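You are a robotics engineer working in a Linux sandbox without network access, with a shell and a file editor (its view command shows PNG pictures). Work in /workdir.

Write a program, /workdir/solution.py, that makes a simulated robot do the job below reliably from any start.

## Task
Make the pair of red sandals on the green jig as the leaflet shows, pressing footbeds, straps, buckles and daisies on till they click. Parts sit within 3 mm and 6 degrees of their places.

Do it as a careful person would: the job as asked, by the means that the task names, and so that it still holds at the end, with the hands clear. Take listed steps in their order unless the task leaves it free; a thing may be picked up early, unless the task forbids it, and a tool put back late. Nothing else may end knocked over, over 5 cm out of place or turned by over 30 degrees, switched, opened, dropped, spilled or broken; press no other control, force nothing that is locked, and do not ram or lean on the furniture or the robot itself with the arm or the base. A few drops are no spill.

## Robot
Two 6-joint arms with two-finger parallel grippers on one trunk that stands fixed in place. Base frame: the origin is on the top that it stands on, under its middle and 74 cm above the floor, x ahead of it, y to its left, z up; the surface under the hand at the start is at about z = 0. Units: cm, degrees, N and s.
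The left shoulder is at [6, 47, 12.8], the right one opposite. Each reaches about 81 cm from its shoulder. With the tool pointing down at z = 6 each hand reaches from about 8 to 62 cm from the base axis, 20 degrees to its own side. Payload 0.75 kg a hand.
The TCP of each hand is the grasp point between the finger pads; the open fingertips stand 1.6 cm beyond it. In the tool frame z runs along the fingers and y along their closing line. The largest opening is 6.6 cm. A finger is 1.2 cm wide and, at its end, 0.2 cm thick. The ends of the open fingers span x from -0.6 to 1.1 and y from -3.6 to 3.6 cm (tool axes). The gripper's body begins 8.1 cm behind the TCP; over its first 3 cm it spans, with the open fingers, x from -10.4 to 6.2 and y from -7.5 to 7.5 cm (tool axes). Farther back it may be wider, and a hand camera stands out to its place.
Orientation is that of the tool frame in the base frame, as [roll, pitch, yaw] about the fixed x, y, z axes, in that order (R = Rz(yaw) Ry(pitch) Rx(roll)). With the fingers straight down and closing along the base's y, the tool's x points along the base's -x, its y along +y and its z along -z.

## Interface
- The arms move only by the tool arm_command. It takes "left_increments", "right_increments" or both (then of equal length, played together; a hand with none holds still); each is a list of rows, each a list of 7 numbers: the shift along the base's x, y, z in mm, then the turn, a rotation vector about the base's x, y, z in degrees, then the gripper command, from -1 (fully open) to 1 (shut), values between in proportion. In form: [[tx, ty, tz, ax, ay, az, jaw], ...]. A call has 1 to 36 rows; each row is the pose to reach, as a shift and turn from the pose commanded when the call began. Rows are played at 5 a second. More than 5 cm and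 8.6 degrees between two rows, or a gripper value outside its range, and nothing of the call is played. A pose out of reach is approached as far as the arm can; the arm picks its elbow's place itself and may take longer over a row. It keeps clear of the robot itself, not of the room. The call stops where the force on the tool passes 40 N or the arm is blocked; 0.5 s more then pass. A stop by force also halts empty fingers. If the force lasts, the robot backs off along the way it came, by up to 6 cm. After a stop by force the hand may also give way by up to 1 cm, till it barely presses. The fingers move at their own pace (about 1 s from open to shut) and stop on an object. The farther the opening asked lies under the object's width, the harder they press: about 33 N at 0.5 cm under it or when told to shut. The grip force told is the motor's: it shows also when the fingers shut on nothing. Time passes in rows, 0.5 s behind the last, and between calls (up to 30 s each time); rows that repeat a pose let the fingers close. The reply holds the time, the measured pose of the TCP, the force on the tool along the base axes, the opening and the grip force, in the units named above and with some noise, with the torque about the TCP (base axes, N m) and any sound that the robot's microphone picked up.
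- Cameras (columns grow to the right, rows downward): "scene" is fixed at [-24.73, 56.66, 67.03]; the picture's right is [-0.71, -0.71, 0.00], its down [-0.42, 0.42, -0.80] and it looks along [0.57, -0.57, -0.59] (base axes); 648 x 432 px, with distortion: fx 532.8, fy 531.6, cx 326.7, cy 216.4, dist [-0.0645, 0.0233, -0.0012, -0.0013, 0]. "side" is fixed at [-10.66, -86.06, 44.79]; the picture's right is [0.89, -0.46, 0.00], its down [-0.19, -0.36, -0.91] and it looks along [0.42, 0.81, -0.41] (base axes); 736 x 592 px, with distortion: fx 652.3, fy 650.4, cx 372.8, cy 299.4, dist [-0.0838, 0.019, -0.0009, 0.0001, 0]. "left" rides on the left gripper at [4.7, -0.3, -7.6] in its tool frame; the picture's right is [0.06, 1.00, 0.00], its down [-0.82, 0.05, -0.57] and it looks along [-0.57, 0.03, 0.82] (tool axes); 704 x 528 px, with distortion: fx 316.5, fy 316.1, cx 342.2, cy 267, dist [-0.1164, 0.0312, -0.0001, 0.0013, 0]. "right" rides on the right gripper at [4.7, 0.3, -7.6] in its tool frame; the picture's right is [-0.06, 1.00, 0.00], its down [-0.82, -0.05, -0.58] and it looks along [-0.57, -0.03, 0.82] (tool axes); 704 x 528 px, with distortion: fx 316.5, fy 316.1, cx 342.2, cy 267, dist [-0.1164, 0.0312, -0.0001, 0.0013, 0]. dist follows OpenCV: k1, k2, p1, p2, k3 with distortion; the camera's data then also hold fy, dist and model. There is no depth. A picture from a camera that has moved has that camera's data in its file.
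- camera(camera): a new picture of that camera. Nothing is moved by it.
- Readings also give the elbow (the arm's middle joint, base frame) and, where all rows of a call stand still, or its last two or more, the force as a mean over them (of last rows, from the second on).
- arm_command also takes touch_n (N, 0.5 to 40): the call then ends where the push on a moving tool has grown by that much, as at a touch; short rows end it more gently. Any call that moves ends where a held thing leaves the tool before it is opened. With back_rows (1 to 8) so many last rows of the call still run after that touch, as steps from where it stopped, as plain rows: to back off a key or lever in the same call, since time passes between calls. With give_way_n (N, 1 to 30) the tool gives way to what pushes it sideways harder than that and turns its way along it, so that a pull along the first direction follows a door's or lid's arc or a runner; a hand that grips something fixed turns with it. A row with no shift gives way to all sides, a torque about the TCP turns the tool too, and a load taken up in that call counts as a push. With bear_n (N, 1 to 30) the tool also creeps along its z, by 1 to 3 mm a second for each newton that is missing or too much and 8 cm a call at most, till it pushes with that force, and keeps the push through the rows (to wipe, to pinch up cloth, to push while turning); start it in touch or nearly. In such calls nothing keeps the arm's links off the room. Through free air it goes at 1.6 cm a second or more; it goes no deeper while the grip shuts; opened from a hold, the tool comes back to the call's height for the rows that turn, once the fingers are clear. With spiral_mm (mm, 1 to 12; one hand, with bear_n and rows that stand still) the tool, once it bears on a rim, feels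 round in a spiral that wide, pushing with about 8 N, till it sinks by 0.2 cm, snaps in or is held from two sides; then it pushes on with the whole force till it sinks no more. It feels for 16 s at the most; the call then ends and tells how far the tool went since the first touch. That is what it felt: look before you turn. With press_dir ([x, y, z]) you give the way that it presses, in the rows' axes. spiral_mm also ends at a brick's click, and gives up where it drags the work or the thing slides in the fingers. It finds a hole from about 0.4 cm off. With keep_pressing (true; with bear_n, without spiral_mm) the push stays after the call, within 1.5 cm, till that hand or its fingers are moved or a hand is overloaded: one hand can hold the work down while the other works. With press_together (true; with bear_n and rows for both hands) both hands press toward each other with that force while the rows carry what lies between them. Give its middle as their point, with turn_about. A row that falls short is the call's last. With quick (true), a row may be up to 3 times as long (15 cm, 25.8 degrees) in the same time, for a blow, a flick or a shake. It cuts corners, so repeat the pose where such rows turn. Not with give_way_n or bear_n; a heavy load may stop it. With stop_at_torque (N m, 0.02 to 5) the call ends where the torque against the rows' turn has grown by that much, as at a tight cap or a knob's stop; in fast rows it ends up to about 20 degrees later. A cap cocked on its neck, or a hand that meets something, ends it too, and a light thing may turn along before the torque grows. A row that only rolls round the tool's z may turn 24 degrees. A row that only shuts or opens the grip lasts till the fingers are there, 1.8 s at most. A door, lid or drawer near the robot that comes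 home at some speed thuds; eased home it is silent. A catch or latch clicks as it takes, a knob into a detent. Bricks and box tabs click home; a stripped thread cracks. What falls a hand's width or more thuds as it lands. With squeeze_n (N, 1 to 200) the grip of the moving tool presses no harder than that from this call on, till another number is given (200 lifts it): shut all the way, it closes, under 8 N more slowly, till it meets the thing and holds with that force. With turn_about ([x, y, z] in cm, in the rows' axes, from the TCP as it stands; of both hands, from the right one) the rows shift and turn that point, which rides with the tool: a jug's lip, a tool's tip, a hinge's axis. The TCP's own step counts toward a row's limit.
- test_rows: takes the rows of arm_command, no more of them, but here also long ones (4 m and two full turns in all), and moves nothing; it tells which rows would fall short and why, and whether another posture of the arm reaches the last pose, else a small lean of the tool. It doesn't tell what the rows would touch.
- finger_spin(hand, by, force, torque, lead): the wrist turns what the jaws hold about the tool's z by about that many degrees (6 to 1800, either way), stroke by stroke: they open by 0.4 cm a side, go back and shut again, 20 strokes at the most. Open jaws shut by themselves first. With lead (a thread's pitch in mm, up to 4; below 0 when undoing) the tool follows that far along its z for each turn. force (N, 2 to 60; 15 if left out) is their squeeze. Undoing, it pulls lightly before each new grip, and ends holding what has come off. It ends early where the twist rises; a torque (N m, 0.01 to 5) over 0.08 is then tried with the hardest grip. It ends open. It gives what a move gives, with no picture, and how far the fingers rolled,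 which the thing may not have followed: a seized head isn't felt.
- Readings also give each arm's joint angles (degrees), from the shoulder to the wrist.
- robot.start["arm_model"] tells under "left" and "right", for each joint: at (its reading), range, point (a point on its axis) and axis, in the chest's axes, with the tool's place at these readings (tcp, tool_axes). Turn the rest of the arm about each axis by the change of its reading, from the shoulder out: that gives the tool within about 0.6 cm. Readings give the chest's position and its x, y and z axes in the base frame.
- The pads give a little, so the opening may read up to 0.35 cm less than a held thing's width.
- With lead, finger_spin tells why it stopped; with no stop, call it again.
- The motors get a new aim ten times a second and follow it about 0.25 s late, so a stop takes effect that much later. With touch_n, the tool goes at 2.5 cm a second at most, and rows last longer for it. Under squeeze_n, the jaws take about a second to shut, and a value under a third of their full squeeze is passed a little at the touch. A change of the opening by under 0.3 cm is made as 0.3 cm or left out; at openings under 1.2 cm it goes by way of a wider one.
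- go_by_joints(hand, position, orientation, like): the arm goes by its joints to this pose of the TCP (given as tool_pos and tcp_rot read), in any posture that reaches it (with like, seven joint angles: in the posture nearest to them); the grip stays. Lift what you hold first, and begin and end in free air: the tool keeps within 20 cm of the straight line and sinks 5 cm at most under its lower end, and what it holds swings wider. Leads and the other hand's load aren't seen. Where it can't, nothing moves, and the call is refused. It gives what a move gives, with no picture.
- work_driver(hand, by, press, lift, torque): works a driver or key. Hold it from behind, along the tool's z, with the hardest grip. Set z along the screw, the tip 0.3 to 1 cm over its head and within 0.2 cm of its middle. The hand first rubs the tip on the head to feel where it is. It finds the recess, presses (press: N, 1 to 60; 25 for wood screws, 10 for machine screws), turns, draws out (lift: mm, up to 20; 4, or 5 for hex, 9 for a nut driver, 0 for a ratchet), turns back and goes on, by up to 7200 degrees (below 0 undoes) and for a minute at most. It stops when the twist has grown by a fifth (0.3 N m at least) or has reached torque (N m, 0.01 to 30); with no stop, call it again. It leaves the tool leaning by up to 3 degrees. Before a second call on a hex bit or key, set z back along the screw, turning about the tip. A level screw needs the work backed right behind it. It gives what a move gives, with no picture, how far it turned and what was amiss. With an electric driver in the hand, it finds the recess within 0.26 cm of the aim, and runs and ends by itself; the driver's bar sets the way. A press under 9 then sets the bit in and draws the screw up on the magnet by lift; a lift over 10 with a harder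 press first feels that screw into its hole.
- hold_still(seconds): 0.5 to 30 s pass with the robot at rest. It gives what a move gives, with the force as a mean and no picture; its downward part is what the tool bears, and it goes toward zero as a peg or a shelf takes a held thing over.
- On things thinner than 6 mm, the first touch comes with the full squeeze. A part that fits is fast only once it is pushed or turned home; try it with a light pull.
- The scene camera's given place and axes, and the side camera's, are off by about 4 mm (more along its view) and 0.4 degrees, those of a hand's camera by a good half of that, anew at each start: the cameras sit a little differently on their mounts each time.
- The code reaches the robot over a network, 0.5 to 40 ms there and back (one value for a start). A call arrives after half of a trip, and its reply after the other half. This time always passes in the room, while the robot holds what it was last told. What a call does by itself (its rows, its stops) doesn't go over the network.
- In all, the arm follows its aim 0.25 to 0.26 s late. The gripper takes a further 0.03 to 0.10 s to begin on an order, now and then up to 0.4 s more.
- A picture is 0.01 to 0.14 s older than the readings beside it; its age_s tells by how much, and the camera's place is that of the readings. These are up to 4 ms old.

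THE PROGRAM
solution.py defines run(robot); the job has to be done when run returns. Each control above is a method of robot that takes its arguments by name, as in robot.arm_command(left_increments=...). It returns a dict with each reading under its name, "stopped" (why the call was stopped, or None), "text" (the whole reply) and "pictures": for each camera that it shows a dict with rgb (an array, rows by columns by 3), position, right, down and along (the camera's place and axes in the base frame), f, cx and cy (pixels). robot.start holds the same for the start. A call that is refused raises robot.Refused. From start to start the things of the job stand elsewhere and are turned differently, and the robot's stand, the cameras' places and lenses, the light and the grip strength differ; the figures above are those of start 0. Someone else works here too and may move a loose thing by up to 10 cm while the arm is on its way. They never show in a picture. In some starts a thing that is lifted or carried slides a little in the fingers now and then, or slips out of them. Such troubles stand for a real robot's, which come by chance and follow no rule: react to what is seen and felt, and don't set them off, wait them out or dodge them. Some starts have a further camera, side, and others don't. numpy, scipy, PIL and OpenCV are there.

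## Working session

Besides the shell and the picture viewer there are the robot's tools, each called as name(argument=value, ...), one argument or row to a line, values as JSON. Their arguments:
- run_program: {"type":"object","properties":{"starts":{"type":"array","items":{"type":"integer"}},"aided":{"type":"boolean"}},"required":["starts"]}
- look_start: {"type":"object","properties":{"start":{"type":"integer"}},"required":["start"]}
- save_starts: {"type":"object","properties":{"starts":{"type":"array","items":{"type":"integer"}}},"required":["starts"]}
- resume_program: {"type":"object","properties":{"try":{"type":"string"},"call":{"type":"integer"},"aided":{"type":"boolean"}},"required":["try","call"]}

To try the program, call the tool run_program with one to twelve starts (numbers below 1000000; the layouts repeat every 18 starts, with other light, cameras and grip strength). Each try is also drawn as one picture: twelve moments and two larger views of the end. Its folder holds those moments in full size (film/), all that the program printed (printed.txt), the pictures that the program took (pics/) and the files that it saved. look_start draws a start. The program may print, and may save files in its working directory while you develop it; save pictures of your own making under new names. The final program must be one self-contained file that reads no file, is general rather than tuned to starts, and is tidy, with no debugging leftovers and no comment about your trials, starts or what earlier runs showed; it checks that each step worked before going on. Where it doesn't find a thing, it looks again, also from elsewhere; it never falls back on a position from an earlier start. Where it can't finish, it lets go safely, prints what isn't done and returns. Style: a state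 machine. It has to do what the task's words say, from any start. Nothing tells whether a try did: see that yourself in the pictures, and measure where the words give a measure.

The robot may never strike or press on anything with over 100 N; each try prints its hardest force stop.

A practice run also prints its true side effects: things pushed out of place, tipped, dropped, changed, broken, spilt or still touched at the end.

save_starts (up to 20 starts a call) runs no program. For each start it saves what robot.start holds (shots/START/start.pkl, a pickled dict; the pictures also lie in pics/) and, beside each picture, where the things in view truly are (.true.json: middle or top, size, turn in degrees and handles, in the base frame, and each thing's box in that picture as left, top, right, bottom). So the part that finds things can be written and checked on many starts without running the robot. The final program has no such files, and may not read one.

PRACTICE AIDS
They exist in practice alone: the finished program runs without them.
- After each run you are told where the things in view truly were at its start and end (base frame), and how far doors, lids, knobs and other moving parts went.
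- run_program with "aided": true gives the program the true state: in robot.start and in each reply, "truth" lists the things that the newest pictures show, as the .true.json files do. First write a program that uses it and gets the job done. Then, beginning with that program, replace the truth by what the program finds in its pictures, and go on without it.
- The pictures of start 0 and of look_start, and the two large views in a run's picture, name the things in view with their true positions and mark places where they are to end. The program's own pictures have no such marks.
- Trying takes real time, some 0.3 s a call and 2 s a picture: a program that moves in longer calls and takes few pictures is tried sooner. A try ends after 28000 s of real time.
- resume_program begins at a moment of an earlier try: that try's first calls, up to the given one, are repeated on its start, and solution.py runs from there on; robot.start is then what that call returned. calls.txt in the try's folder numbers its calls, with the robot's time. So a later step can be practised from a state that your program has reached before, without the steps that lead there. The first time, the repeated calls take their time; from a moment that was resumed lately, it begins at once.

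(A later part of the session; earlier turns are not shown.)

View /workdir/tmp/a.png

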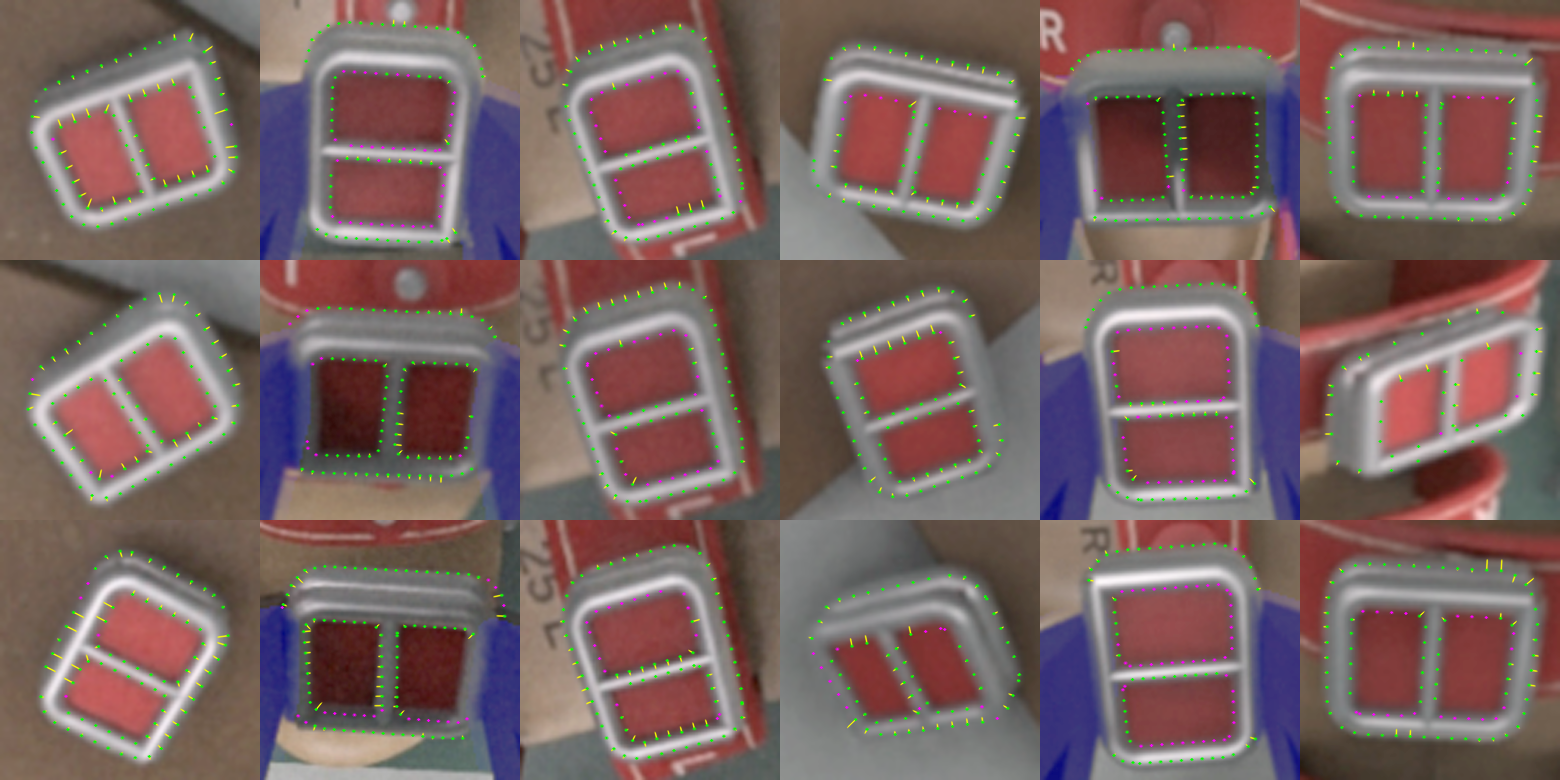

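```bash
cd /workdir && wc -l src/*.py && cat src/a_geometry.py src/b_shapes.py src/c_vision.py
```

```text
   99 src/a_geometry.py
  206 src/b_shapes.py
  227 src/c_vision.py
  143 src/d_kinematics.py
   63 src/e_room.py
  193 src/f_hand.py
  101 src/g_search.py
  101 src/h_parts.py
  157 src/i_bench.py
  117 src/j_plan.py
  393 src/k_job.py
 1800 total
"""Makes the pair of sandals on the jig, in the order of the leaflet.

The hand cameras are calibrated on the fingers, the jig and the boards; every
part is found by fitting its mesh to the edges in the pictures.  A state machine
then looks, plans, picks, carries, seats and checks one part after the other.
Units are cm, degrees and N; poses are 4 x 4 matrices.
"""
import copy
import functools
import itertools
from dataclasses import dataclass, replace

import cv2
import numpy as np
from numpy.linalg import inv as invert
from scipy import ndimage
from scipy.interpolate import CubicSpline
from scipy.spatial.transform import Rotation


# ---------------------------------------------------------------- geometry

def turn(axis, degrees):
    """Rotation matrices about the x, y or z axis (0, 1, 2)."""
    angle = np.radians(degrees)
    out = np.zeros(np.shape(angle) + (3, 3))
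    i, j = (axis + 1) % 3, (axis + 2) % 3
    out[..., axis, axis] = 1
    out[..., i, i] = out[..., j, j] = np.cos(angle)
    out[..., j, i] = np.sin(angle)
    out[..., i, j] = -np.sin(angle)
    return out


def pose(rotation=np.eye(3), at=(0, 0, 0)):
    shape = np.broadcast_shapes(np.shape(rotation)[:-2], np.shape(at)[:-1])
    out = np.zeros(shape + (4, 4))
    out[..., :3, :3], out[..., :3, 3], out[..., 3, 3] = rotation, at, 1
    return out


def shift(x=0., y=0., z=0.):
    return pose(at=(x, y, z))


def level_pose(x, y, z, yaw):
    return pose(turn(2, yaw), np.stack(np.broadcast_arrays(x, y, z), -1))


def apply(frame, points):
    """Points (n, 3) carried by one pose or by a stack of poses."""
    return points @ np.swapaxes(frame[..., :3, :3], -1, -2) + frame[..., None, :3, 3]


def from_twist(twist):
    """Pose from a shift and a rotation vector in radians."""
    twist = np.asarray(twist, float)
    return pose(Rotation.from_rotvec(twist[..., 3:]).as_matrix(), twist[..., :3])


def to_twist(frame):
    return np.concatenate([frame[..., :3, 3], Rotation.from_matrix(frame[..., :3, :3]).as_rotvec()], -1)


def apart(a, b):
    """Distance and angle between two poses."""
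    twist = to_twist(invert(a) @ b)
    return np.linalg.norm(twist[..., :3], axis=-1), np.degrees(np.linalg.norm(twist[..., 3:], axis=-1))


def between(a, b, shares):
    """Poses on the straight way from a to b."""
    return a @ from_twist(np.multiply.outer(shares, to_twist(invert(a) @ b)))


def yaw_of(frame):
    return np.degrees(np.arctan2(frame[..., 1, 0], frame[..., 0, 0]))


def tilt_of(frame):
    return np.degrees(np.arccos(np.clip(frame[..., 2, 2], -1, 1)))


def unit(vectors):
    return vectors / (np.linalg.norm(vectors, axis=-1, keepdims=True) + 1e-12)


def ramp(x, zero, one):
    return np.clip((x - zero) / (one - zero), 0, 1)


def spread(shift_cm, turn_degrees):
    """Standard deviations of a twist; either part may be given by axis."""
    return np.r_[np.broadcast_to(shift_cm, 3), np.radians(np.broadcast_to(turn_degrees, 3))]


def down(yaw=0., pitch=0.):
    """Tool rotation with the fingers down, leaning by pitch away from the camera."""
    return turn(2, yaw) @ turn(1, -np.asarray(pitch, float)) @ np.diag([-1., 1., -1.])
# ---------------------------------------------------------------- shapes
# Left parts; x runs across the foot, y from heel to toe, z up from the underside.

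RED, TAN, CREAM, GREEN, MINT, BROWN, WHITE, STEEL, YELLOW, BLACK, TABLE = range(11)
SOLE = [(-.04, -8.32), (1.53, -7.66), (2.32, -5.81), (2.45, -2.93), (2.59, -.86), (3, 1.89), (3.1, 4.46),
        (2.44, 7.18), (.66, 8.37), (-1.55, 7.5), (-2.87, 5.22), (-3.17, 2.57), (-2.9, .07), (-2.58, -3.21),
        (-2.39, -5.91), (-1.64, -7.65)]
PINS = [(1.61, -8.23), (3.49, 1.87), (2.94, 7.29), (-2.94, 6.3), (-3.58, 1.91), (-1.68, -8.23)]
PEGS = [(.06, -5.23), (.06, 3.55)]
NOTCHES = [(-5.15, -3.88, 2.16, -2.24), (-1.63, .64, 2.23, -2.44), (2.79, 4.47, 2.84, -2.77)]
FOOTPRINT = np.array([-5.48, .27, 1.7])
BOARD_TOP = .8


class Shape:
    """A mesh made of closed solids, each given as corners, triangles and colour."""

    def __init__(self, solids):
        self.solids = solids
        starts = np.cumsum([0] + [len(corners) for corners, _, _ in solids])
        self.corners = np.vstack([corners for corners, _, _ in solids])
        self.faces = np.vstack([faces + start for start, (_, faces, _) in zip(starts, solids)])
        self.colours = np.concatenate([[colour] * len(faces) for _, faces, colour in solids])
        a, b, c = np.swapaxes(self.corners[self.faces], 0, 1)
        self.areas = np.linalg.norm(np.cross(b - a, c - a), axis=1) / 2
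        self.normals = unit(np.cross(b - a, c - a))
        halves = self.faces[:, [0, 1, 1, 2, 2, 0]].reshape(-1, 2)
        order = np.lexsort((halves.max(1), halves.min(1)))
        self.edges, self.edge_faces = halves[order[::2]], order.reshape(-1, 2) // 3
        low, high = self.corners.min(0), self.corners.max(0)
        self.middle, self.radius = (low + high) / 2, np.linalg.norm(self.corners - (low + high) / 2, axis=1).max()

    def mirrored(self):
        return Shape([(corners * [-1, 1, 1], faces[:, ::-1], colour) for corners, faces, colour in self.solids])

    def squashed(self, share):
        return Shape([(corners * [share, 1, 1], faces, colour) for corners, faces, colour in self.solids])

    @functools.lru_cache(maxsize=None)
    def dots(self, gap):
        """Points about a gap apart all over the surface, with their faces."""
        count = int(self.areas.sum() / gap ** 2)
        steps = np.arange(count) + .5
        faces = np.searchsorted(np.cumsum(self.areas), steps * gap ** 2)
        along, across = np.sqrt(steps * .7548777 % 1)[:, None], (steps * .5698403 % 1)[:, None]
        a, b, c = np.swapaxes(self.corners[self.faces[faces]], 0, 1)
        return a + along * (b - a + across * (c - b)), faces


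def cross2(a, b):
    return a[..., 0] * b[..., 1] - a[..., 1] * b[..., 0]


def triangulate(outline):
    """Triangles that fill a counter-clockwise outline, by clipping ears."""
    left, triangles = list(range(len(outline))), []
    while len(left) > 3:
        points = outline[left]
        before, after = np.roll(points, 1, 0), np.roll(points, -1, 0)
        for k in np.argsort(np.linalg.norm(before - after, axis=1)):
            a, b, c = before[k], points[k], after[k]
            inside = np.min([cross2(q - p, points - p) for p, q in ((a, b), (b, c), (c, a))], axis=0) > 1e-9
            if cross2(b - a, c - b) > 1e-9 and not inside.any():
                break
        triangles.append([left[k - 1], left[k], left[(k + 1) % len(left)]])
        left.pop(k)
    return np.array(triangles + [left])


def loft(rings, colour, cap=None):
    """A solid through rings that run counter-clockwise as seen from the last one."""
    rings = np.asarray(rings, float)
    count, size = rings.shape[:2]
    a = np.arange((count - 1) * size)
    b = a - a % size + (a + 1) % size
    cap = np.array([[0, k, k + 1] for k in range(1, size - 1)]) if cap is None else cap
    faces = np.vstack([np.c_[a, b, b + size], np.c_[a, b + size, a + size], cap[:, ::-1], cap + (count - 1) * size])
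    return rings.reshape(-1, 3), faces, colour


def raised(outline, z):
    return np.c_[outline, np.broadcast_to(z, len(outline))]


def slab(outline, bottom, top, colour):
    return loft([raised(outline, bottom), raised(outline, top)], colour, triangulate(outline))


def spindle(centre, profile, colour, sides=12):
    circle = turn(2, np.arange(sides) * 360 / sides)[:, :2, 0]
    return loft([raised(centre + radius * circle, z) for radius, z in profile], colour)


def oblong(half_x, half_y, radius=.02, steps=2):
    signs = np.repeat([(1, 1), (-1, 1), (-1, -1), (1, -1)], steps, axis=0)
    angles = np.add.outer(np.arange(4) * 90, np.linspace(0, 90, steps)).ravel()
    return signs * [half_x - radius, half_y - radius] + radius * turn(2, angles)[:, :2, 0]


def outward(path):
    along = unit(np.gradient(path, axis=0))
    return np.c_[along[:, 1], -along[:, 0]]


def sole_outline(grow=0., count=64):
    curve = CubicSpline(np.arange(len(SOLE) + 1), SOLE + SOLE[:1], bc_type='periodic')
    path = curve(np.arange(-1, count + 1) * len(SOLE) / count)
    return (path + grow * outward(path))[1:-1]


def band(path, sections):
    """Rings round a flat path; a section lies along the path's normal and across its plane."""
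    return np.concatenate([path[:, None] + sections[..., :1] * outward(path)[:, None], sections[..., 1:]], -1)


def make_jig():
    top = FOOTPRINT[2]
    left = Shape([slab(sole_outline() + FOOTPRINT[:2], top - .01, top + .01, MINT)]
                 + [spindle(pin + FOOTPRINT[:2], [(.2, top), (.2, 2.3), (.06, 2.5)], STEEL, 6) for pin in PINS])
    return Shape([slab(oblong(11.5, 10.75, .1), 0, top, GREEN)] + left.solids + left.mirrored().solids)


def make_board():
    rails = [slab(oblong(3, .35) + place, BOARD_TOP, 1.5, TAN) for place in itertools.product((8.6, -1.15), (0, 9.2))]
    return Shape([slab(oblong(12.5, 14), 0, BOARD_TOP, BROWN)] + rails)


def make_outsole():
    pegs = [spindle(peg, [(.36, .8), (.36, 1.4), (.28, 1.5)], CREAM) for peg in PEGS]
    return Shape([slab(sole_outline(.09), 0, .91, CREAM)] + pegs)


def make_footbed():
    outline = sole_outline(-.05, 256)
    tip = outline[:, 1].argmax()
    sides = []
    for side, (sign, rim) in enumerate(((1, outline[:tip + 1]), (-1, outline[:tip - 1:-1]))):
        rim = rim[sign * rim[:, 0] > .66 * (rim[:, 1] < 0) - 9 * (rim[:, 1] >= 0)]
        length = np.r_[0, np.cumsum(np.linalg.norm(np.diff(rim, axis=0), axis=1))]
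        ends = np.reshape([-9, *np.array(NOTCHES)[:, :2].ravel(), 9], (4, 2))
        points = [(sign * .66, -7.97)]
        for k, count in enumerate((7, 3, 3, 9)):
            at = np.linspace(*np.interp(ends[k], rim[:, 1], length), count)
            points += zip(np.interp(at, length, rim[:, 0]), np.interp(at, length, rim[:, 1]))
            points += [(notch[2 + side], y) for notch in NOTCHES[k:k + 1] for y in notch[:2]]
        sides.append(np.array(points))
    notched = np.vstack([sides[0], sides[1][-2::-1]])
    return Shape([slab(sole_outline(-.05), 0, .85, TAN), slab(notched, .85, 1.75, TAN)])


def make_heel_strap():
    half = np.array([(2.4, 1.08), (2.19, -.46), (1.58, -1.37), (.78, -1.87)])
    knots = np.vstack([half * [-1, 1], (0, -2.03), half[::-1]])
    length = np.r_[0, np.cumsum(np.linalg.norm(np.diff(knots, axis=0), axis=1))]
    bow = CubicSpline(length, knots, bc_type=((1, [0, -1]), (1, [0, 1])))(np.linspace(0, length[-1], 21))
    path = np.vstack([(-2.4, 2.2), bow, (2.4, 2.2)])
    section = oblong(.19, .825, .17, 3) + (0, 3.775)
    solids = [loft(band(path, np.tile(section, (len(path), 1, 1)))[:, ::-1], RED)]
    for place, size, tip in (((2.4, 1.6), (.19, .6), (.5, .8)), ((-2.4, 1.6), (.19, .6), (.5, .8)),
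                             ((0, -2.03), (.6, .19), (.8, .5))):
        leg = oblong(*size)
        solids.append(loft([raised(leg * tip + place, 0), raised(leg + place, .21), raised(leg + place, 3.25)], RED))
    return Shape(solids)


def make_arch(half_span, spring, radii, half_width, slant, boss_top):
    """A strap over the foot: straight legs up to the spring, then a bow with these radii."""
    angles = np.linspace(0, 180, 23)
    radius = CubicSpline(np.linspace(0, 180, 11), [half_span, *radii, half_span], bc_type='clamped')(angles)
    bow = radius[:, None] * turn(2, angles)[:, :2, 0] + (0, spring)
    path = np.vstack([(half_span, 0), (half_span, .3), bow, (-half_span, .3), (-half_span, 0)])
    sections = np.tile(oblong(.18, half_width, .14, 3), (len(path), 1, 1))
    sections[[0, -1]] *= (.9, 1 - .18 / half_width)
    rings = band(path, sections)[..., [0, 2, 1]]
    rings[..., 2] -= slant * rings[..., 1] * ramp(path[:, 1:], spring, path[:, 1].max())
    stud = [(r, boss_top + z) for r, z in ((.15, -.1), (.21, .27), (.17, .4), (.06, .48))]
    return Shape([loft(rings, RED), spindle((STUD_X, 0), [(.64, boss_top - .5), (.64, boss_top)], RED, 14),
                  spindle((STUD_X, 0), stud, STEEL, 10)])


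def make_buckle():
    rings = [raised(oblong(1.2 - inset, .95 - inset, .4 - inset, 4), z)
             for inset, z in ((.17, 0), (0, .17), (0, .63), (.15, .78))]
    return Shape([loft(rings, STEEL)] + [slab(oblong(.38, .6, .1) + (x, 0), .77, .79, RED) for x in (-.49, .49)])


def make_daisy():
    angles = np.add.outer(np.arange(8) * 45, [-22.5, -12, -5, 5, 12]).ravel()
    petals = np.tile([.68, .87, .99, .99, .87], 8)[:, None] * turn(2, angles)[:, :2, 0]
    return Shape([slab(petals, 0, .72, WHITE), spindle((0, 0), [(.4, .7), (.4, .8), (.24, .87), (.05, .9)], YELLOW)])


def finger_rings(sections, opening):
    """Rings of the finger on the tool's +y side; a section is z and the limits of x and y."""
    return np.array([[(x0, y0, z), (x1, y0, z), (x1, y1, z), (x0, y1, z)]
                     for z, x0, x1, y0, y1 in sections]) + (0, .987 * opening / 2, 0)


def make_fingers(sections, opening):
    rings = finger_rings(sections, opening)
    return Shape([loft(rings, BLACK), loft(rings[:, ::-1] * [1, -1, 1], BLACK)])


STUD_X = -.29
FINGERTIP = [(-3.2, -1.94, 1.76, .49, 2.3), (1.6, -.16, .83, 0, .15)]
FINGER = [(-6.2, -2.6, 2.8, .2, 5.6), (-4.2, -2.3, 2.1, .5, 3.4)] + FINGERTIP
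# ---------------------------------------------------------------- pictures

TABLE_GREY = 180
PALE = (TAN, CREAM, MINT, WHITE, STEEL)
ANY = (-9, -8, 8, 9)
# Soft limits of log green, log red over green and log blue over green, against the table's colour.
LOOKS = {
    RED: [(ANY, (.3, .6, 8, 9), (-.6, -.4, 8, 9)), ((-.9, -.6, 8, 9), (.24, .38, 8, 9), (-.19, -.12, 8, 9))],
    TAN: [((-.85, -.45, 8, 9), (.08, .14, .29, .42), (-.55, -.42, -.12, -.06)),
          (ANY, (.08, .14, .29, .42), (-.55, -.42, -.3, -.22))],
    CREAM: [((-1.6, -1, 8, 9), (-.02, .04, .11, .17), (-.26, -.17, -.06, -.02)),
            ((.15, .3, 8, 9), (-.05, -.01, .11, .17), (-.26, -.17, 0, .04))],
    GREEN: [((-9, -8, -.45, -.1), (-.45, -.33, -.1, -.04), (-.2, -.13, 0, .06))],
    MINT: [((-.75, -.35, 8, 9), (-.27, -.2, -.1, -.04), (-.17, -.11, -.03, .02))],
    BROWN: [((-9, -8, -.6, -.2), (.08, .17, .32, .45), (-.42, -.32, -.13, -.05))],
    WHITE: [((-1.4, -.8, 8, 9), (.005, .045, .11, .2), (-.2, -.09, .02, .07))],
    STEEL: [((-1.6, -1, 8, 9), (-.13, -.05, .14, .35), (-.12, -.05, .06, .12))],
    YELLOW: [((-1.6, -1, 8, 9), (0, .1, .35, .5), (-9, -8, -.6, -.38))],
    BLACK: [((-9, -8, -.9, -.4), ANY, ANY)],
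    TABLE: [((-1.6, -1, 8, 9), (-.08, -.03, .02, .06), (-.08, -.03, .03, .08))],
}


@dataclass(eq=False)
class Body:
    shape: Shape
    pose: np.ndarray

    @property
    def middle(self):
        return apply(self.pose, self.shape.middle[None])[0]


def likeness(colour, rgb):
    """How well balanced pixels fit a colour, from 0 to 1."""
    red, green, blue = np.moveaxis(np.log((rgb + 6) / (TABLE_GREY + 6)), -1, 0)
    traits = green, red - green, blue - green
    return np.max([np.prod([ramp(trait, a, b) * ramp(trait, d, c) for trait, (a, b, c, d) in zip(traits, box)], 0)
                   for box in LOOKS[colour]], 0)


@functools.lru_cache(maxsize=None)
def undistortion(width, height, f, fy, cx, cy, dist):
    """Maps to a slightly larger picture without distortion, its valid pixels and its centre."""
    size, centre = (width + 60, height + 44), np.array([cx + 30, cy + 22])
    columns, rows = cv2.initUndistortRectifyMap(
        np.array([[f, 0, cx], [0, fy, cy], [0, 0, 1]]), np.array(dist), None,
        np.array([[f, 0, centre[0]], [0, f, centre[1]], [0, 0, 1]]), size, cv2.CV_32FC1)
    valid = (columns > 3) & (columns < width - 4) & (rows > 3) & (rows < height - 4)
    return columns, rows, valid.astype(np.uint8), centre


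def sample(image, pixels, how=cv2.INTER_LINEAR):
    """Values of an image at pixels (rows, columns, 2); zero outside it."""
    return cv2.remap(image, pixels.astype(np.float32), None, how)


class View:
    """A picture of a hand camera, with the joint angles at which it was taken."""

    def __init__(self, picture, linkage, joints, gains):
        height, width = picture['rgb'].shape[:2]
        columns, rows, valid, self.centre = undistortion(
            width, height, *[picture[key] for key in ('f', 'fy', 'cx', 'cy')], tuple(picture['dist']))
        self.f, self.linkage, self.joints, self.gains = picture['f'], linkage, joints, gains
        self.image = cv2.remap(cv2.GaussianBlur(picture['rgb'], (0, 0), .6), columns, rows, cv2.INTER_CUBIC)
        self.free = valid.copy()
        self.located = None, None

    @property
    def tool(self):
        """Where the tool was, by the newest calibration."""
        if self.located[0] is not self.linkage.errors:
            self.located = self.linkage.errors, self.linkage.tool(self.joints)
        return self.located[1]

    @property
    def pose(self):
        return self.tool @ self.linkage.mount

    def pixels(self, points):
        """Pixels of points given in the camera's axes."""
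        return points[..., :2] / np.maximum(points[..., 2:], .3) * self.f + self.centre

    def project(self, points):
        return self.pixels(apply(invert(self.pose), points))

    def colours(self, pixels):
        return sample(self.image, pixels) * self.gains

    def shows(self, pixels):
        return sample(self.free, pixels, cv2.INTER_NEAREST) > 0

    def hide(self, points):
        """Takes the hull of these points out of the picture."""
        hull = cv2.convexHull(self.project(points).round().astype(np.int32))
        cv2.fillConvexPoly(self.free, hull, 0)
        cv2.polylines(self.free, [hull], True, 0, 7)

    def hide_fingers(self, sections, opening):
        rings = finger_rings(sections, opening)
        for side, k in itertools.product((1, -1), range(len(rings) - 1)):
            self.hide(apply(self.tool, rings[k:k + 2].reshape(-1, 3) * [1, side, 1]))

    def find_edges(self, pixels, normals, colours, reach):
        """How far along its normal each outline pixel's true edge lies, and how clear that edge is."""
        steps = np.arange(-reach - 3, reach + 4)
        line = pixels[:, None] + steps[:, None] * normals[:, None]
        beside = 1.2 * normals[:, None, ::-1] * (-1, 1)
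        profile = (self.colours(line - beside) + self.colours(line) + self.colours(line + beside)) / 3
        change = profile[:, 2:] - profile[:, :-2]
        steepness = np.linalg.norm(change, axis=-1) / 2
        before, here, after = steepness[:, 1:-3], steepness[:, 2:-2], steepness[:, 3:-1]
        alike = np.zeros(profile.shape[:2])
        for colour in np.unique(colours):
            alike[colours == colour] = likeness(colour, profile[colours == colour])
        darker = change[:, 2:-2].sum(-1) < 0
        ends = np.maximum(1 - alike[:, 5:-1], np.isin(colours, PALE)[:, None] * np.where(darker, .7, .3))
        ends = np.where(colours[:, None] == BLACK, ~darker, ends)
        scores = (alike[:, 1:-5] * ends * ramp(here / (profile[:, 3:-3].mean(-1) + 25), .02, .12)
                  * (here >= before) * (here > after) * self.shows(line[:, 3:-3]))
        offsets = steps[3:-3] + .5 * (before - after) / np.minimum(before - 2 * here + after, -1e-6)
        best = np.arange(len(pixels)), (scores * np.exp(-.85 * (steps[3:-3] / reach) ** 2)).argmax(1)
        return np.clip(offsets[best], -reach - 1, reach + 1), scores[best]


class Aspect:
    """The side of a body that is turned to a camera."""

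    def __init__(self, view, body):
        self.view, self.shape = view, body.shape
        in_camera = invert(view.pose) @ body.pose
        self.corners = apply(in_camera, self.shape.corners)
        eye = invert(in_camera)[:3, 3]
        self.facing = ((eye - self.shape.corners[self.shape.faces[:, 0]]) * self.shape.normals).sum(1) > 0
        triangles = self.corners[self.shape.faces[self.facing]]
        walls = np.cross(triangles[:, [2, 0, 1]], triangles[:, [1, 2, 0]])
        self.volumes, self.walls = (walls[:, 0] * triangles[:, 0]).sum(1), walls.astype(np.float32)
        pixels = view.pixels(self.corners)
        self.low, self.high = pixels.min(0), pixels.max(0)

    def hits(self, pixels):
        """Which pixels' rays meet the body, at what depth and colour; the farthest first."""
        inside = np.flatnonzero(((pixels >= self.low) & (pixels <= self.high)).all(1))
        rays = raised((pixels[inside] - self.view.centre) / self.view.f, 1).astype(np.float32)
        a, b, c = [rays @ self.walls[:, k].T for k in range(3)]
        ray, face = np.nonzero(np.minimum(np.minimum(a, b), c) >= 0)
        depth = self.volumes[face] / (a[ray, face] + b[ray, face] + c[ray, face] + 1e-12)
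        order = np.argsort(-depth)
        return inside[ray[order]], depth[order], self.shape.colours[self.facing][face[order]]

    def outline(self, aspects, step):
        """Points a step apart on the visible outline, with their pixels' normals and their colours."""
        first, second = self.facing[self.shape.edge_faces.T]
        edges = np.vstack([self.shape.edges[first & ~second], self.shape.edges[second & ~first, ::-1]])
        faces = np.r_[self.shape.edge_faces[first & ~second, 0], self.shape.edge_faces[second & ~first, 1]]
        a, b = self.corners[edges[:, 0]], self.corners[edges[:, 1]]
        length = np.r_[0, np.cumsum(np.linalg.norm(np.cross(unit(a), unit(b)), axis=1) * self.view.f)]
        at = np.arange(step / 2, length[-1], step)
        k = np.searchsorted(length, at, 'right') - 1
        points = a[k] + (b[k] - a[k]) * ((at - length[k]) / np.diff(length)[k])[:, None]
        normals, colours = unit(np.cross(a[k], b[k])[:, :2]), self.shape.colours[faces[k]]
        pixels, z = self.view.pixels(points), points[:, 2]
        keep = (z > 2) & self.view.shows(pixels[None])[0] if len(z) else z > 2
        points, normals, colours, pixels, z = points[keep], normals[keep], colours[keep], pixels[keep], z[keep]
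        (outer, inner), (behind, own) = np.reshape(
            cast(aspects, np.vstack([pixels + 1.5 * normals, pixels - .7 * normals])), (2, 2, -1))
        keep = (own == colours) & (behind != colours) & (inner > z - .45) & (outer > z - .4)
        return points[keep], normals[keep], colours[keep]


def cast(aspects, pixels):
    """Depth and colour of the nearest surface at each pixel."""
    depths, colours = np.full(len(pixels), 1e3), np.full(len(pixels), TABLE)
    for aspect in aspects:
        ray, depth, colour = aspect.hits(pixels)
        nearer = (depth > 0) & (depth < depths[ray])
        depths[ray[nearer]], colours[ray[nearer]] = depth[nearer], colour[nearer]
    return depths, colours


def in_line(view, bodies, group):
    """The bodies that may hide the group or lie behind it."""
    def cones(these):
        rays = np.reshape([body.middle for body in these], (-1, 3)) - view.pose[:3, 3]
        sines = np.array([body.shape.radius for body in these]) / np.linalg.norm(rays, axis=1)
        return unit(rays), np.arcsin(np.minimum(sines, 1))
    (rays, widths), (own_rays, own_widths) = cones(bodies), cones(group)
    near = (np.arccos(np.clip(rays @ own_rays.T, -1, 1)) < widths[:, None] + own_widths).any(1)
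    return [body for body, keep in zip(bodies, near) if keep and body not in group]


@dataclass
class Fit:
    carry: np.ndarray  # takes the bodies from where they were thought to where they are seen
    information: np.ndarray
    share: float  # of the visible outline that lies on edges
    count: int


def fit_edges(group, views, others, frame, spreads, reaches, step=4.):
    """Moves a rigid group of bodies onto the edges in the views; spreads bound that move in the frame's axes."""
    scenery = [[Aspect(view, body) for body in in_line(view, others, group)] for view in views]
    moved, prior = np.eye(4), np.diag(spreads ** -2.)
    for reach in reaches:
        carry = frame @ moved @ invert(frame)
        rows = [np.zeros((0, 8))]
        for view, still in zip(views, scenery):
            aspects = [Aspect(view, Body(body.shape, carry @ body.pose)) for body in group]
            points, normals, colours = map(np.concatenate, zip(*[
                aspect.outline(aspects + still, step) for aspect in aspects]))
            if len(points):
                ways = view.f / points[:, 2:] * np.c_[normals, -(normals * points[:, :2]).sum(1) / points[:, 2]]
                to_frame = invert(frame @ moved) @ view.pose
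                ways = ways @ to_frame[:3, :3].T
                rows.append(np.c_[ways, np.cross(apply(to_frame, points), ways),
                                  np.transpose(view.find_edges(view.pixels(points), normals, colours, reach))])
        rows = np.vstack(rows)
        slopes, offsets, clear = rows[:, :6], rows[:, 6], rows[:, 7] * (rows[:, 7] > .12)
        twist = np.zeros(6)
        for scale in np.maximum(reach / np.array([1.5, 3, 5, 5]), .5):
            weights = clear / (1 + ((offsets - slopes @ twist) / scale) ** 2) / (2 * scale) ** 2
            information = (slopes.T * weights) @ slopes
            twist = np.linalg.solve(information + prior, slopes.T @ (weights * offsets) - prior @ to_twist(moved))
        moved = moved @ from_twist(twist)
    on_edge = (clear > 0) * ramp(abs(offsets - slopes @ twist), 2, 1)
    return Fit(frame @ moved @ invert(frame), information, on_edge.sum() / (len(rows) + 5), len(rows))
```

```bash
cd /workdir && cat src/d_kinematics.py src/e_room.py
```

```text
# ---------------------------------------------------------------- kinematics

UPPER_ARM, FOREARM, WRIST_TO_TCP = np.array([5.955, 0, 30]), 30., 20.
JOINT_LOW = np.array([-170, -95, 27, -150, 14, -171])
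JOINT_HIGH = np.array([170, 67, 165, 150, 123, 171])
STIFFNESS = np.radians([43, 265, 227, 10, 37, 10.4]) * 100  # N cm per degree


def chain(joints):
    """Tool pose from the shoulder, with a point on each joint's axis and that axis."""
    joints = np.asarray(joints, float)
    rotation, place = np.eye(3), np.zeros(joints.shape[:-1] + (3,))
    links = {1: UPPER_ARM, 2: np.array([0, 0, FOREARM]), 5: np.array([0, 0, WRIST_TO_TCP])}
    points, axes = [], []
    for k, axis in enumerate((2, 1, 1, 2, 1, 2)):
        rotation = rotation @ turn(axis, joints[..., k])
        points.append(place)
        axes.append(rotation[..., axis])
        if k in links:
            place = place + rotation @ links[k]
    return pose(rotation, place), np.stack(points, -2), np.stack(axes, -2)


def solve_chain(tool):
    """Elbow-up joint angles for tool poses given from the shoulder; NaN out of reach."""
    wrist = tool[..., :3, 3] - WRIST_TO_TCP * tool[..., :3, 2]
    upper, crook = np.linalg.norm(UPPER_ARM), np.arctan2(UPPER_ARM[0], UPPER_ARM[2])
    cosine = ((wrist ** 2).sum(-1) - upper ** 2 - FOREARM ** 2) / (2 * upper * FOREARM)
    bend = np.arccos(np.where(np.abs(cosine) <= 1, cosine, np.nan))
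    waist = np.arctan2(wrist[..., 1], wrist[..., 0])
    lean = (np.arctan2(np.hypot(wrist[..., 0], wrist[..., 1]), wrist[..., 2])
            - np.arctan2(FOREARM * np.sin(bend), upper + FOREARM * np.cos(bend)))
    forearm = turn(2, np.degrees(waist)) @ turn(1, np.degrees(lean + bend))
    rest = np.swapaxes(forearm, -1, -2) @ tool[..., :3, :3]
    return np.degrees(np.stack([
        waist, lean - crook, bend + crook, np.arctan2(rest[..., 1, 2], rest[..., 0, 2]),
        np.arccos(np.clip(rest[..., 2, 2], -1, 1)), np.arctan2(rest[..., 2, 1], -rest[..., 2, 0])], -1))


def within_limits(joints, margin=0.):
    return ((joints > JOINT_LOW + margin) & (joints < JOINT_HIGH - margin)).all(-1)


def sag_and_friction(joints):
    """How far each joint hangs under its aim, and half the width of its dead band."""
    tool, points, axes = chain(joints)
    levers = np.stack([points[2] - points[1], points[3] - points[2], 20 * tool[:3, 2], 20 * tool[:3, 0]])
    moments = axes @ np.cross(levers, [0, 0, -1 / 30]).T
    weights = np.array([[0, 0, 0, 0], [.7, .6, 0, 0], [0, .44, .23, -.16],
                        [0, 0, .8, 0], [0, 0, .3, 0], [0, 0, 0, 0]])
    sag = (moments * weights).sum(1)
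    return sag, np.array([.145, .152 + .649 * abs(sag[1]), .39, .2, .23, .16])


class Linkage:
    """Maps an arm's joint readings to the true poses of its camera and fingers."""

    PRIOR = np.r_[np.radians([1.5, 1.5, 1.5, 3, 3, 3]), spread(.8, 1.), spread(.12, .25)]

    def __init__(self, shoulder, mount):
        self.shoulder, self.mount = shoulder, mount
        self.errors = np.zeros(18)  # joint offsets, twist of the base, twist of the hand

    def ends(self):
        """What comes before the first joint and after the last one."""
        return (self.shoulder @ from_twist(self.errors[6:12]),
                self.mount @ from_twist(self.errors[12:]) @ invert(self.mount))

    def tool(self, joints):
        base, hand = self.ends()
        return base @ chain(joints + np.degrees(self.errors[:6]))[0] @ hand

    def camera(self, joints):
        return self.tool(joints) @ self.mount

    def joints(self, tool):
        base, hand = self.ends()
        return solve_chain(invert(base) @ tool @ invert(hand)) - np.degrees(self.errors[:6])

    def slopes(self, joints):
        """Twist of the camera, in its own axes, for each of the errors: (n, 6, 18)."""
        base, _ = self.ends()
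        _, points, axes = chain(joints + np.degrees(self.errors[:6]))
        camera = self.camera(joints)
        count = len(camera)
        points = np.concatenate([apply(base, points), np.tile(base[:3, 3], (count, 6, 1))], 1)
        axes = np.concatenate([axes @ base[:3, :3].T, np.tile(np.eye(6, 3, -3), (count, 1, 1))], 1)
        shifts = np.cross(axes, camera[:, None, :3, 3] - points)
        shifts[:, 6:9] = np.eye(3)
        rows = np.concatenate([shifts @ camera[:, :3, :3], axes @ camera[:, :3, :3]], 2)
        return np.swapaxes(np.concatenate([rows, np.tile(np.eye(6), (count, 1, 1))], 1), 1, 2)


class Calibration:
    """Finds the errors of both arms and the places of the flat landmarks together."""

    FLEX = spread(.04, .07)

    def __init__(self):
        self.sightings = []

    def add(self, view, body, seen_at, information):
        """The picture shows the body at seen_at (camera axes), as sure as information says."""
        flexed = information - information @ np.linalg.solve(information + np.diag(self.FLEX ** -2), information)
        self.sightings.append((view.linkage, body, view.joints, seen_at, flexed))

    def forget(self, body):
        """The body was moved: its sightings so far go to a stand-in."""
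        stand_in = copy.copy(body)
        self.sightings = [(s[0], stand_in if s[1] is body else s[1], *s[2:]) for s in self.sightings]

    def solve(self, rounds=3):
        linkages = list(dict.fromkeys(s[0] for s in self.sightings))
        bodies = list(dict.fromkeys(s[1] for s in self.sightings))
        first = 18 * len(linkages)
        for _ in range(rounds if self.sightings else 0):
            weights = np.r_[np.tile(Linkage.PRIOR ** -2, len(linkages)), np.tile([.1, .1, 10], len(bodies))]
            normal = np.diag(weights)
            pull = -weights * np.r_[np.concatenate([k.errors for k in linkages]), np.zeros(3 * len(bodies))]
            for (i, linkage), (j, body) in itertools.product(enumerate(linkages), enumerate(bodies)):
                group = [s[2:] for s in self.sightings if s[0] is linkage and s[1] is body]
                if not group:
                    continue
                joints, seen_at, information = map(np.array, zip(*group))
                camera = linkage.camera(joints)
                miss = to_twist(invert(camera) @ body.pose @ invert(seen_at))
                to_camera = np.swapaxes(camera[:, :3, :3], 1, 2)
                of_body = np.zeros((len(group), 6, 3))
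                of_body[:, :3, :2] = to_camera[:, :, :2]
                of_body[:, :3, 2:] = to_camera @ np.cross([0, 0, 1], camera[:, :3, 3] - body.pose[:3, 3])[..., None]
                of_body[:, 3:, 2] = to_camera[:, :, 2]
                slopes = np.concatenate([linkage.slopes(joints), -of_body], 2)
                surprise = np.einsum('ni,nij,nj->n', miss, information, miss)
                information = information / (1 + surprise / max(25, 3 * np.median(surprise)))[:, None, None]
                columns = np.r_[18 * i + np.arange(18), first + 3 * j + np.arange(3)]
                normal[np.ix_(columns, columns)] += np.einsum('nik,nij,njl->kl', slopes, information, slopes,
                                                              optimize=True)
                pull[columns] += np.einsum('nik,nij,nj->k', slopes, information, miss, optimize=True)
            step = np.linalg.solve(normal, pull)
            for i, linkage in enumerate(linkages):
                linkage.errors = linkage.errors + step[18 * i:18 * i + 18]
            for body, (dx, dy, dyaw) in zip(bodies, step[first:].reshape(-1, 3)):
                body.pose = shift(dx, dy) @ body.pose @ pose(turn(2, np.degrees(dyaw)))
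# ---------------------------------------------------------------- free space

BASE_RADIUS, BASE_TOP, POLE_RADIUS = 10.5, 8., 5.
LEAFLET_GAP, LEAFLET_HALF_WIDTH, LEAFLET_SLOPE, LEAFLET_TOP = 15., 22., 2., 30.


@functools.lru_cache(maxsize=None)
def gripper_points(opening):
    """Points on the gripper in tool axes, and the level of clearance that each needs."""
    sections = np.array(FINGER)
    depths = np.r_[np.linspace(1.6, -.8, 9), np.linspace(-1.4, -6.2, 8)]
    rings = finger_rings(np.c_[depths, np.array([np.interp(depths, sections[:, 0], column)
                                                 for column in sections.T[1:]]).T], opening)
    rings = np.concatenate([rings, (2 * rings + rings[:, [1, 0, 3, 2]]) / 3], 1).reshape(-1, 3)
    fingers = np.vstack([rings, rings * [1, -1, 1]])
    rim = oblong(8.3, 7.5, 1.5, 2) + (-2.1, 0)
    rim = np.vstack([rim + share * (np.roll(rim, 1, 0) - rim) for share in np.arange(8) / 8])
    wrist = 4.5 * turn(2, np.arange(12) * 30)[:, :2, 0]
    body = np.vstack([raised(rim, -8.1), raised(rim[::3] / 2, -8.1), raised(rim[::2], -11.5),
                      *[raised(wrist, z) for z in (-16, -20, -24)]])
    return np.vstack([fingers, body]), np.r_[np.digitize(-fingers[:, 2], [0, 3]), np.full(len(body), 3)]


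class Room:
    """Height maps of what stands on the table, grown by margins from narrow to wide."""

    CELL, CORNER, SIZE = .15, np.array([-15., -66.]), (580, 880)
    MARGINS = (1, 2, 3, 5, 8, 12)  # cells

    def __init__(self, bodies, bases, leaflet, floor=0):
        x, y = np.ogrid[:self.SIZE[0], :self.SIZE[1]]
        x, y = (x + .5) * self.CELL + self.CORNER[0], (y + .5) * self.CELL + self.CORNER[1]
        heights = np.clip((x - leaflet[0]) * LEAFLET_SLOPE, 0, LEAFLET_TOP) * (abs(y - leaflet[1]) < LEAFLET_HALF_WIDTH)
        heights[np.hypot(x, y) < POLE_RADIUS] = 200
        for base in bases:
            heights[np.hypot(x - base[0], y - base[1]) < BASE_RADIUS] = BASE_TOP
        heights = np.maximum(heights, floor).astype(np.float32)
        for body in bodies:
            dots = apply(body.pose, body.shape.dots(self.CELL / 1.4)[0])
            np.maximum.at(heights.ravel(), self.cells(dots), dots[:, 2].astype(np.float32))
        maps = []
        for margin in range(1, self.MARGINS[-1] + 1):
            heights = cv2.dilate(heights, cv2.getStructuringElement(
                cv2.MORPH_RECT if margin % 3 == 2 else cv2.MORPH_CROSS, (3, 3)))
            if margin in self.MARGINS:
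                maps.append(heights.ravel() + np.float32(.6 * margin * self.CELL))
        self.maps = np.array(maps)

    def cells(self, points):
        row, column = [np.clip(((points[..., k] - self.CORNER[k]) / self.CELL).astype(np.int32), 0, self.SIZE[k] - 1)
                       for k in (0, 1)]
        return row * self.SIZE[1] + column

    def ground(self, points, level=0):
        """Height of the highest thing under and round the points."""
        return self.maps[level, self.cells(points)] - .6 * self.MARGINS[level] * self.CELL

    def roominess(self, poses, points, levels, sink=0.):
        """0 where the points collide at these poses, up to 3 where they have plenty of room."""
        world = apply(poses.astype(np.float32), points.astype(np.float32))
        cells, z = self.cells(world), world[..., 2] - np.reshape(sink, (-1, 1))
        return sum((z > self.maps[np.minimum(levels + extra, len(self.maps) - 1), cells]).all(-1).astype(int)
                   for extra in range(3))
```

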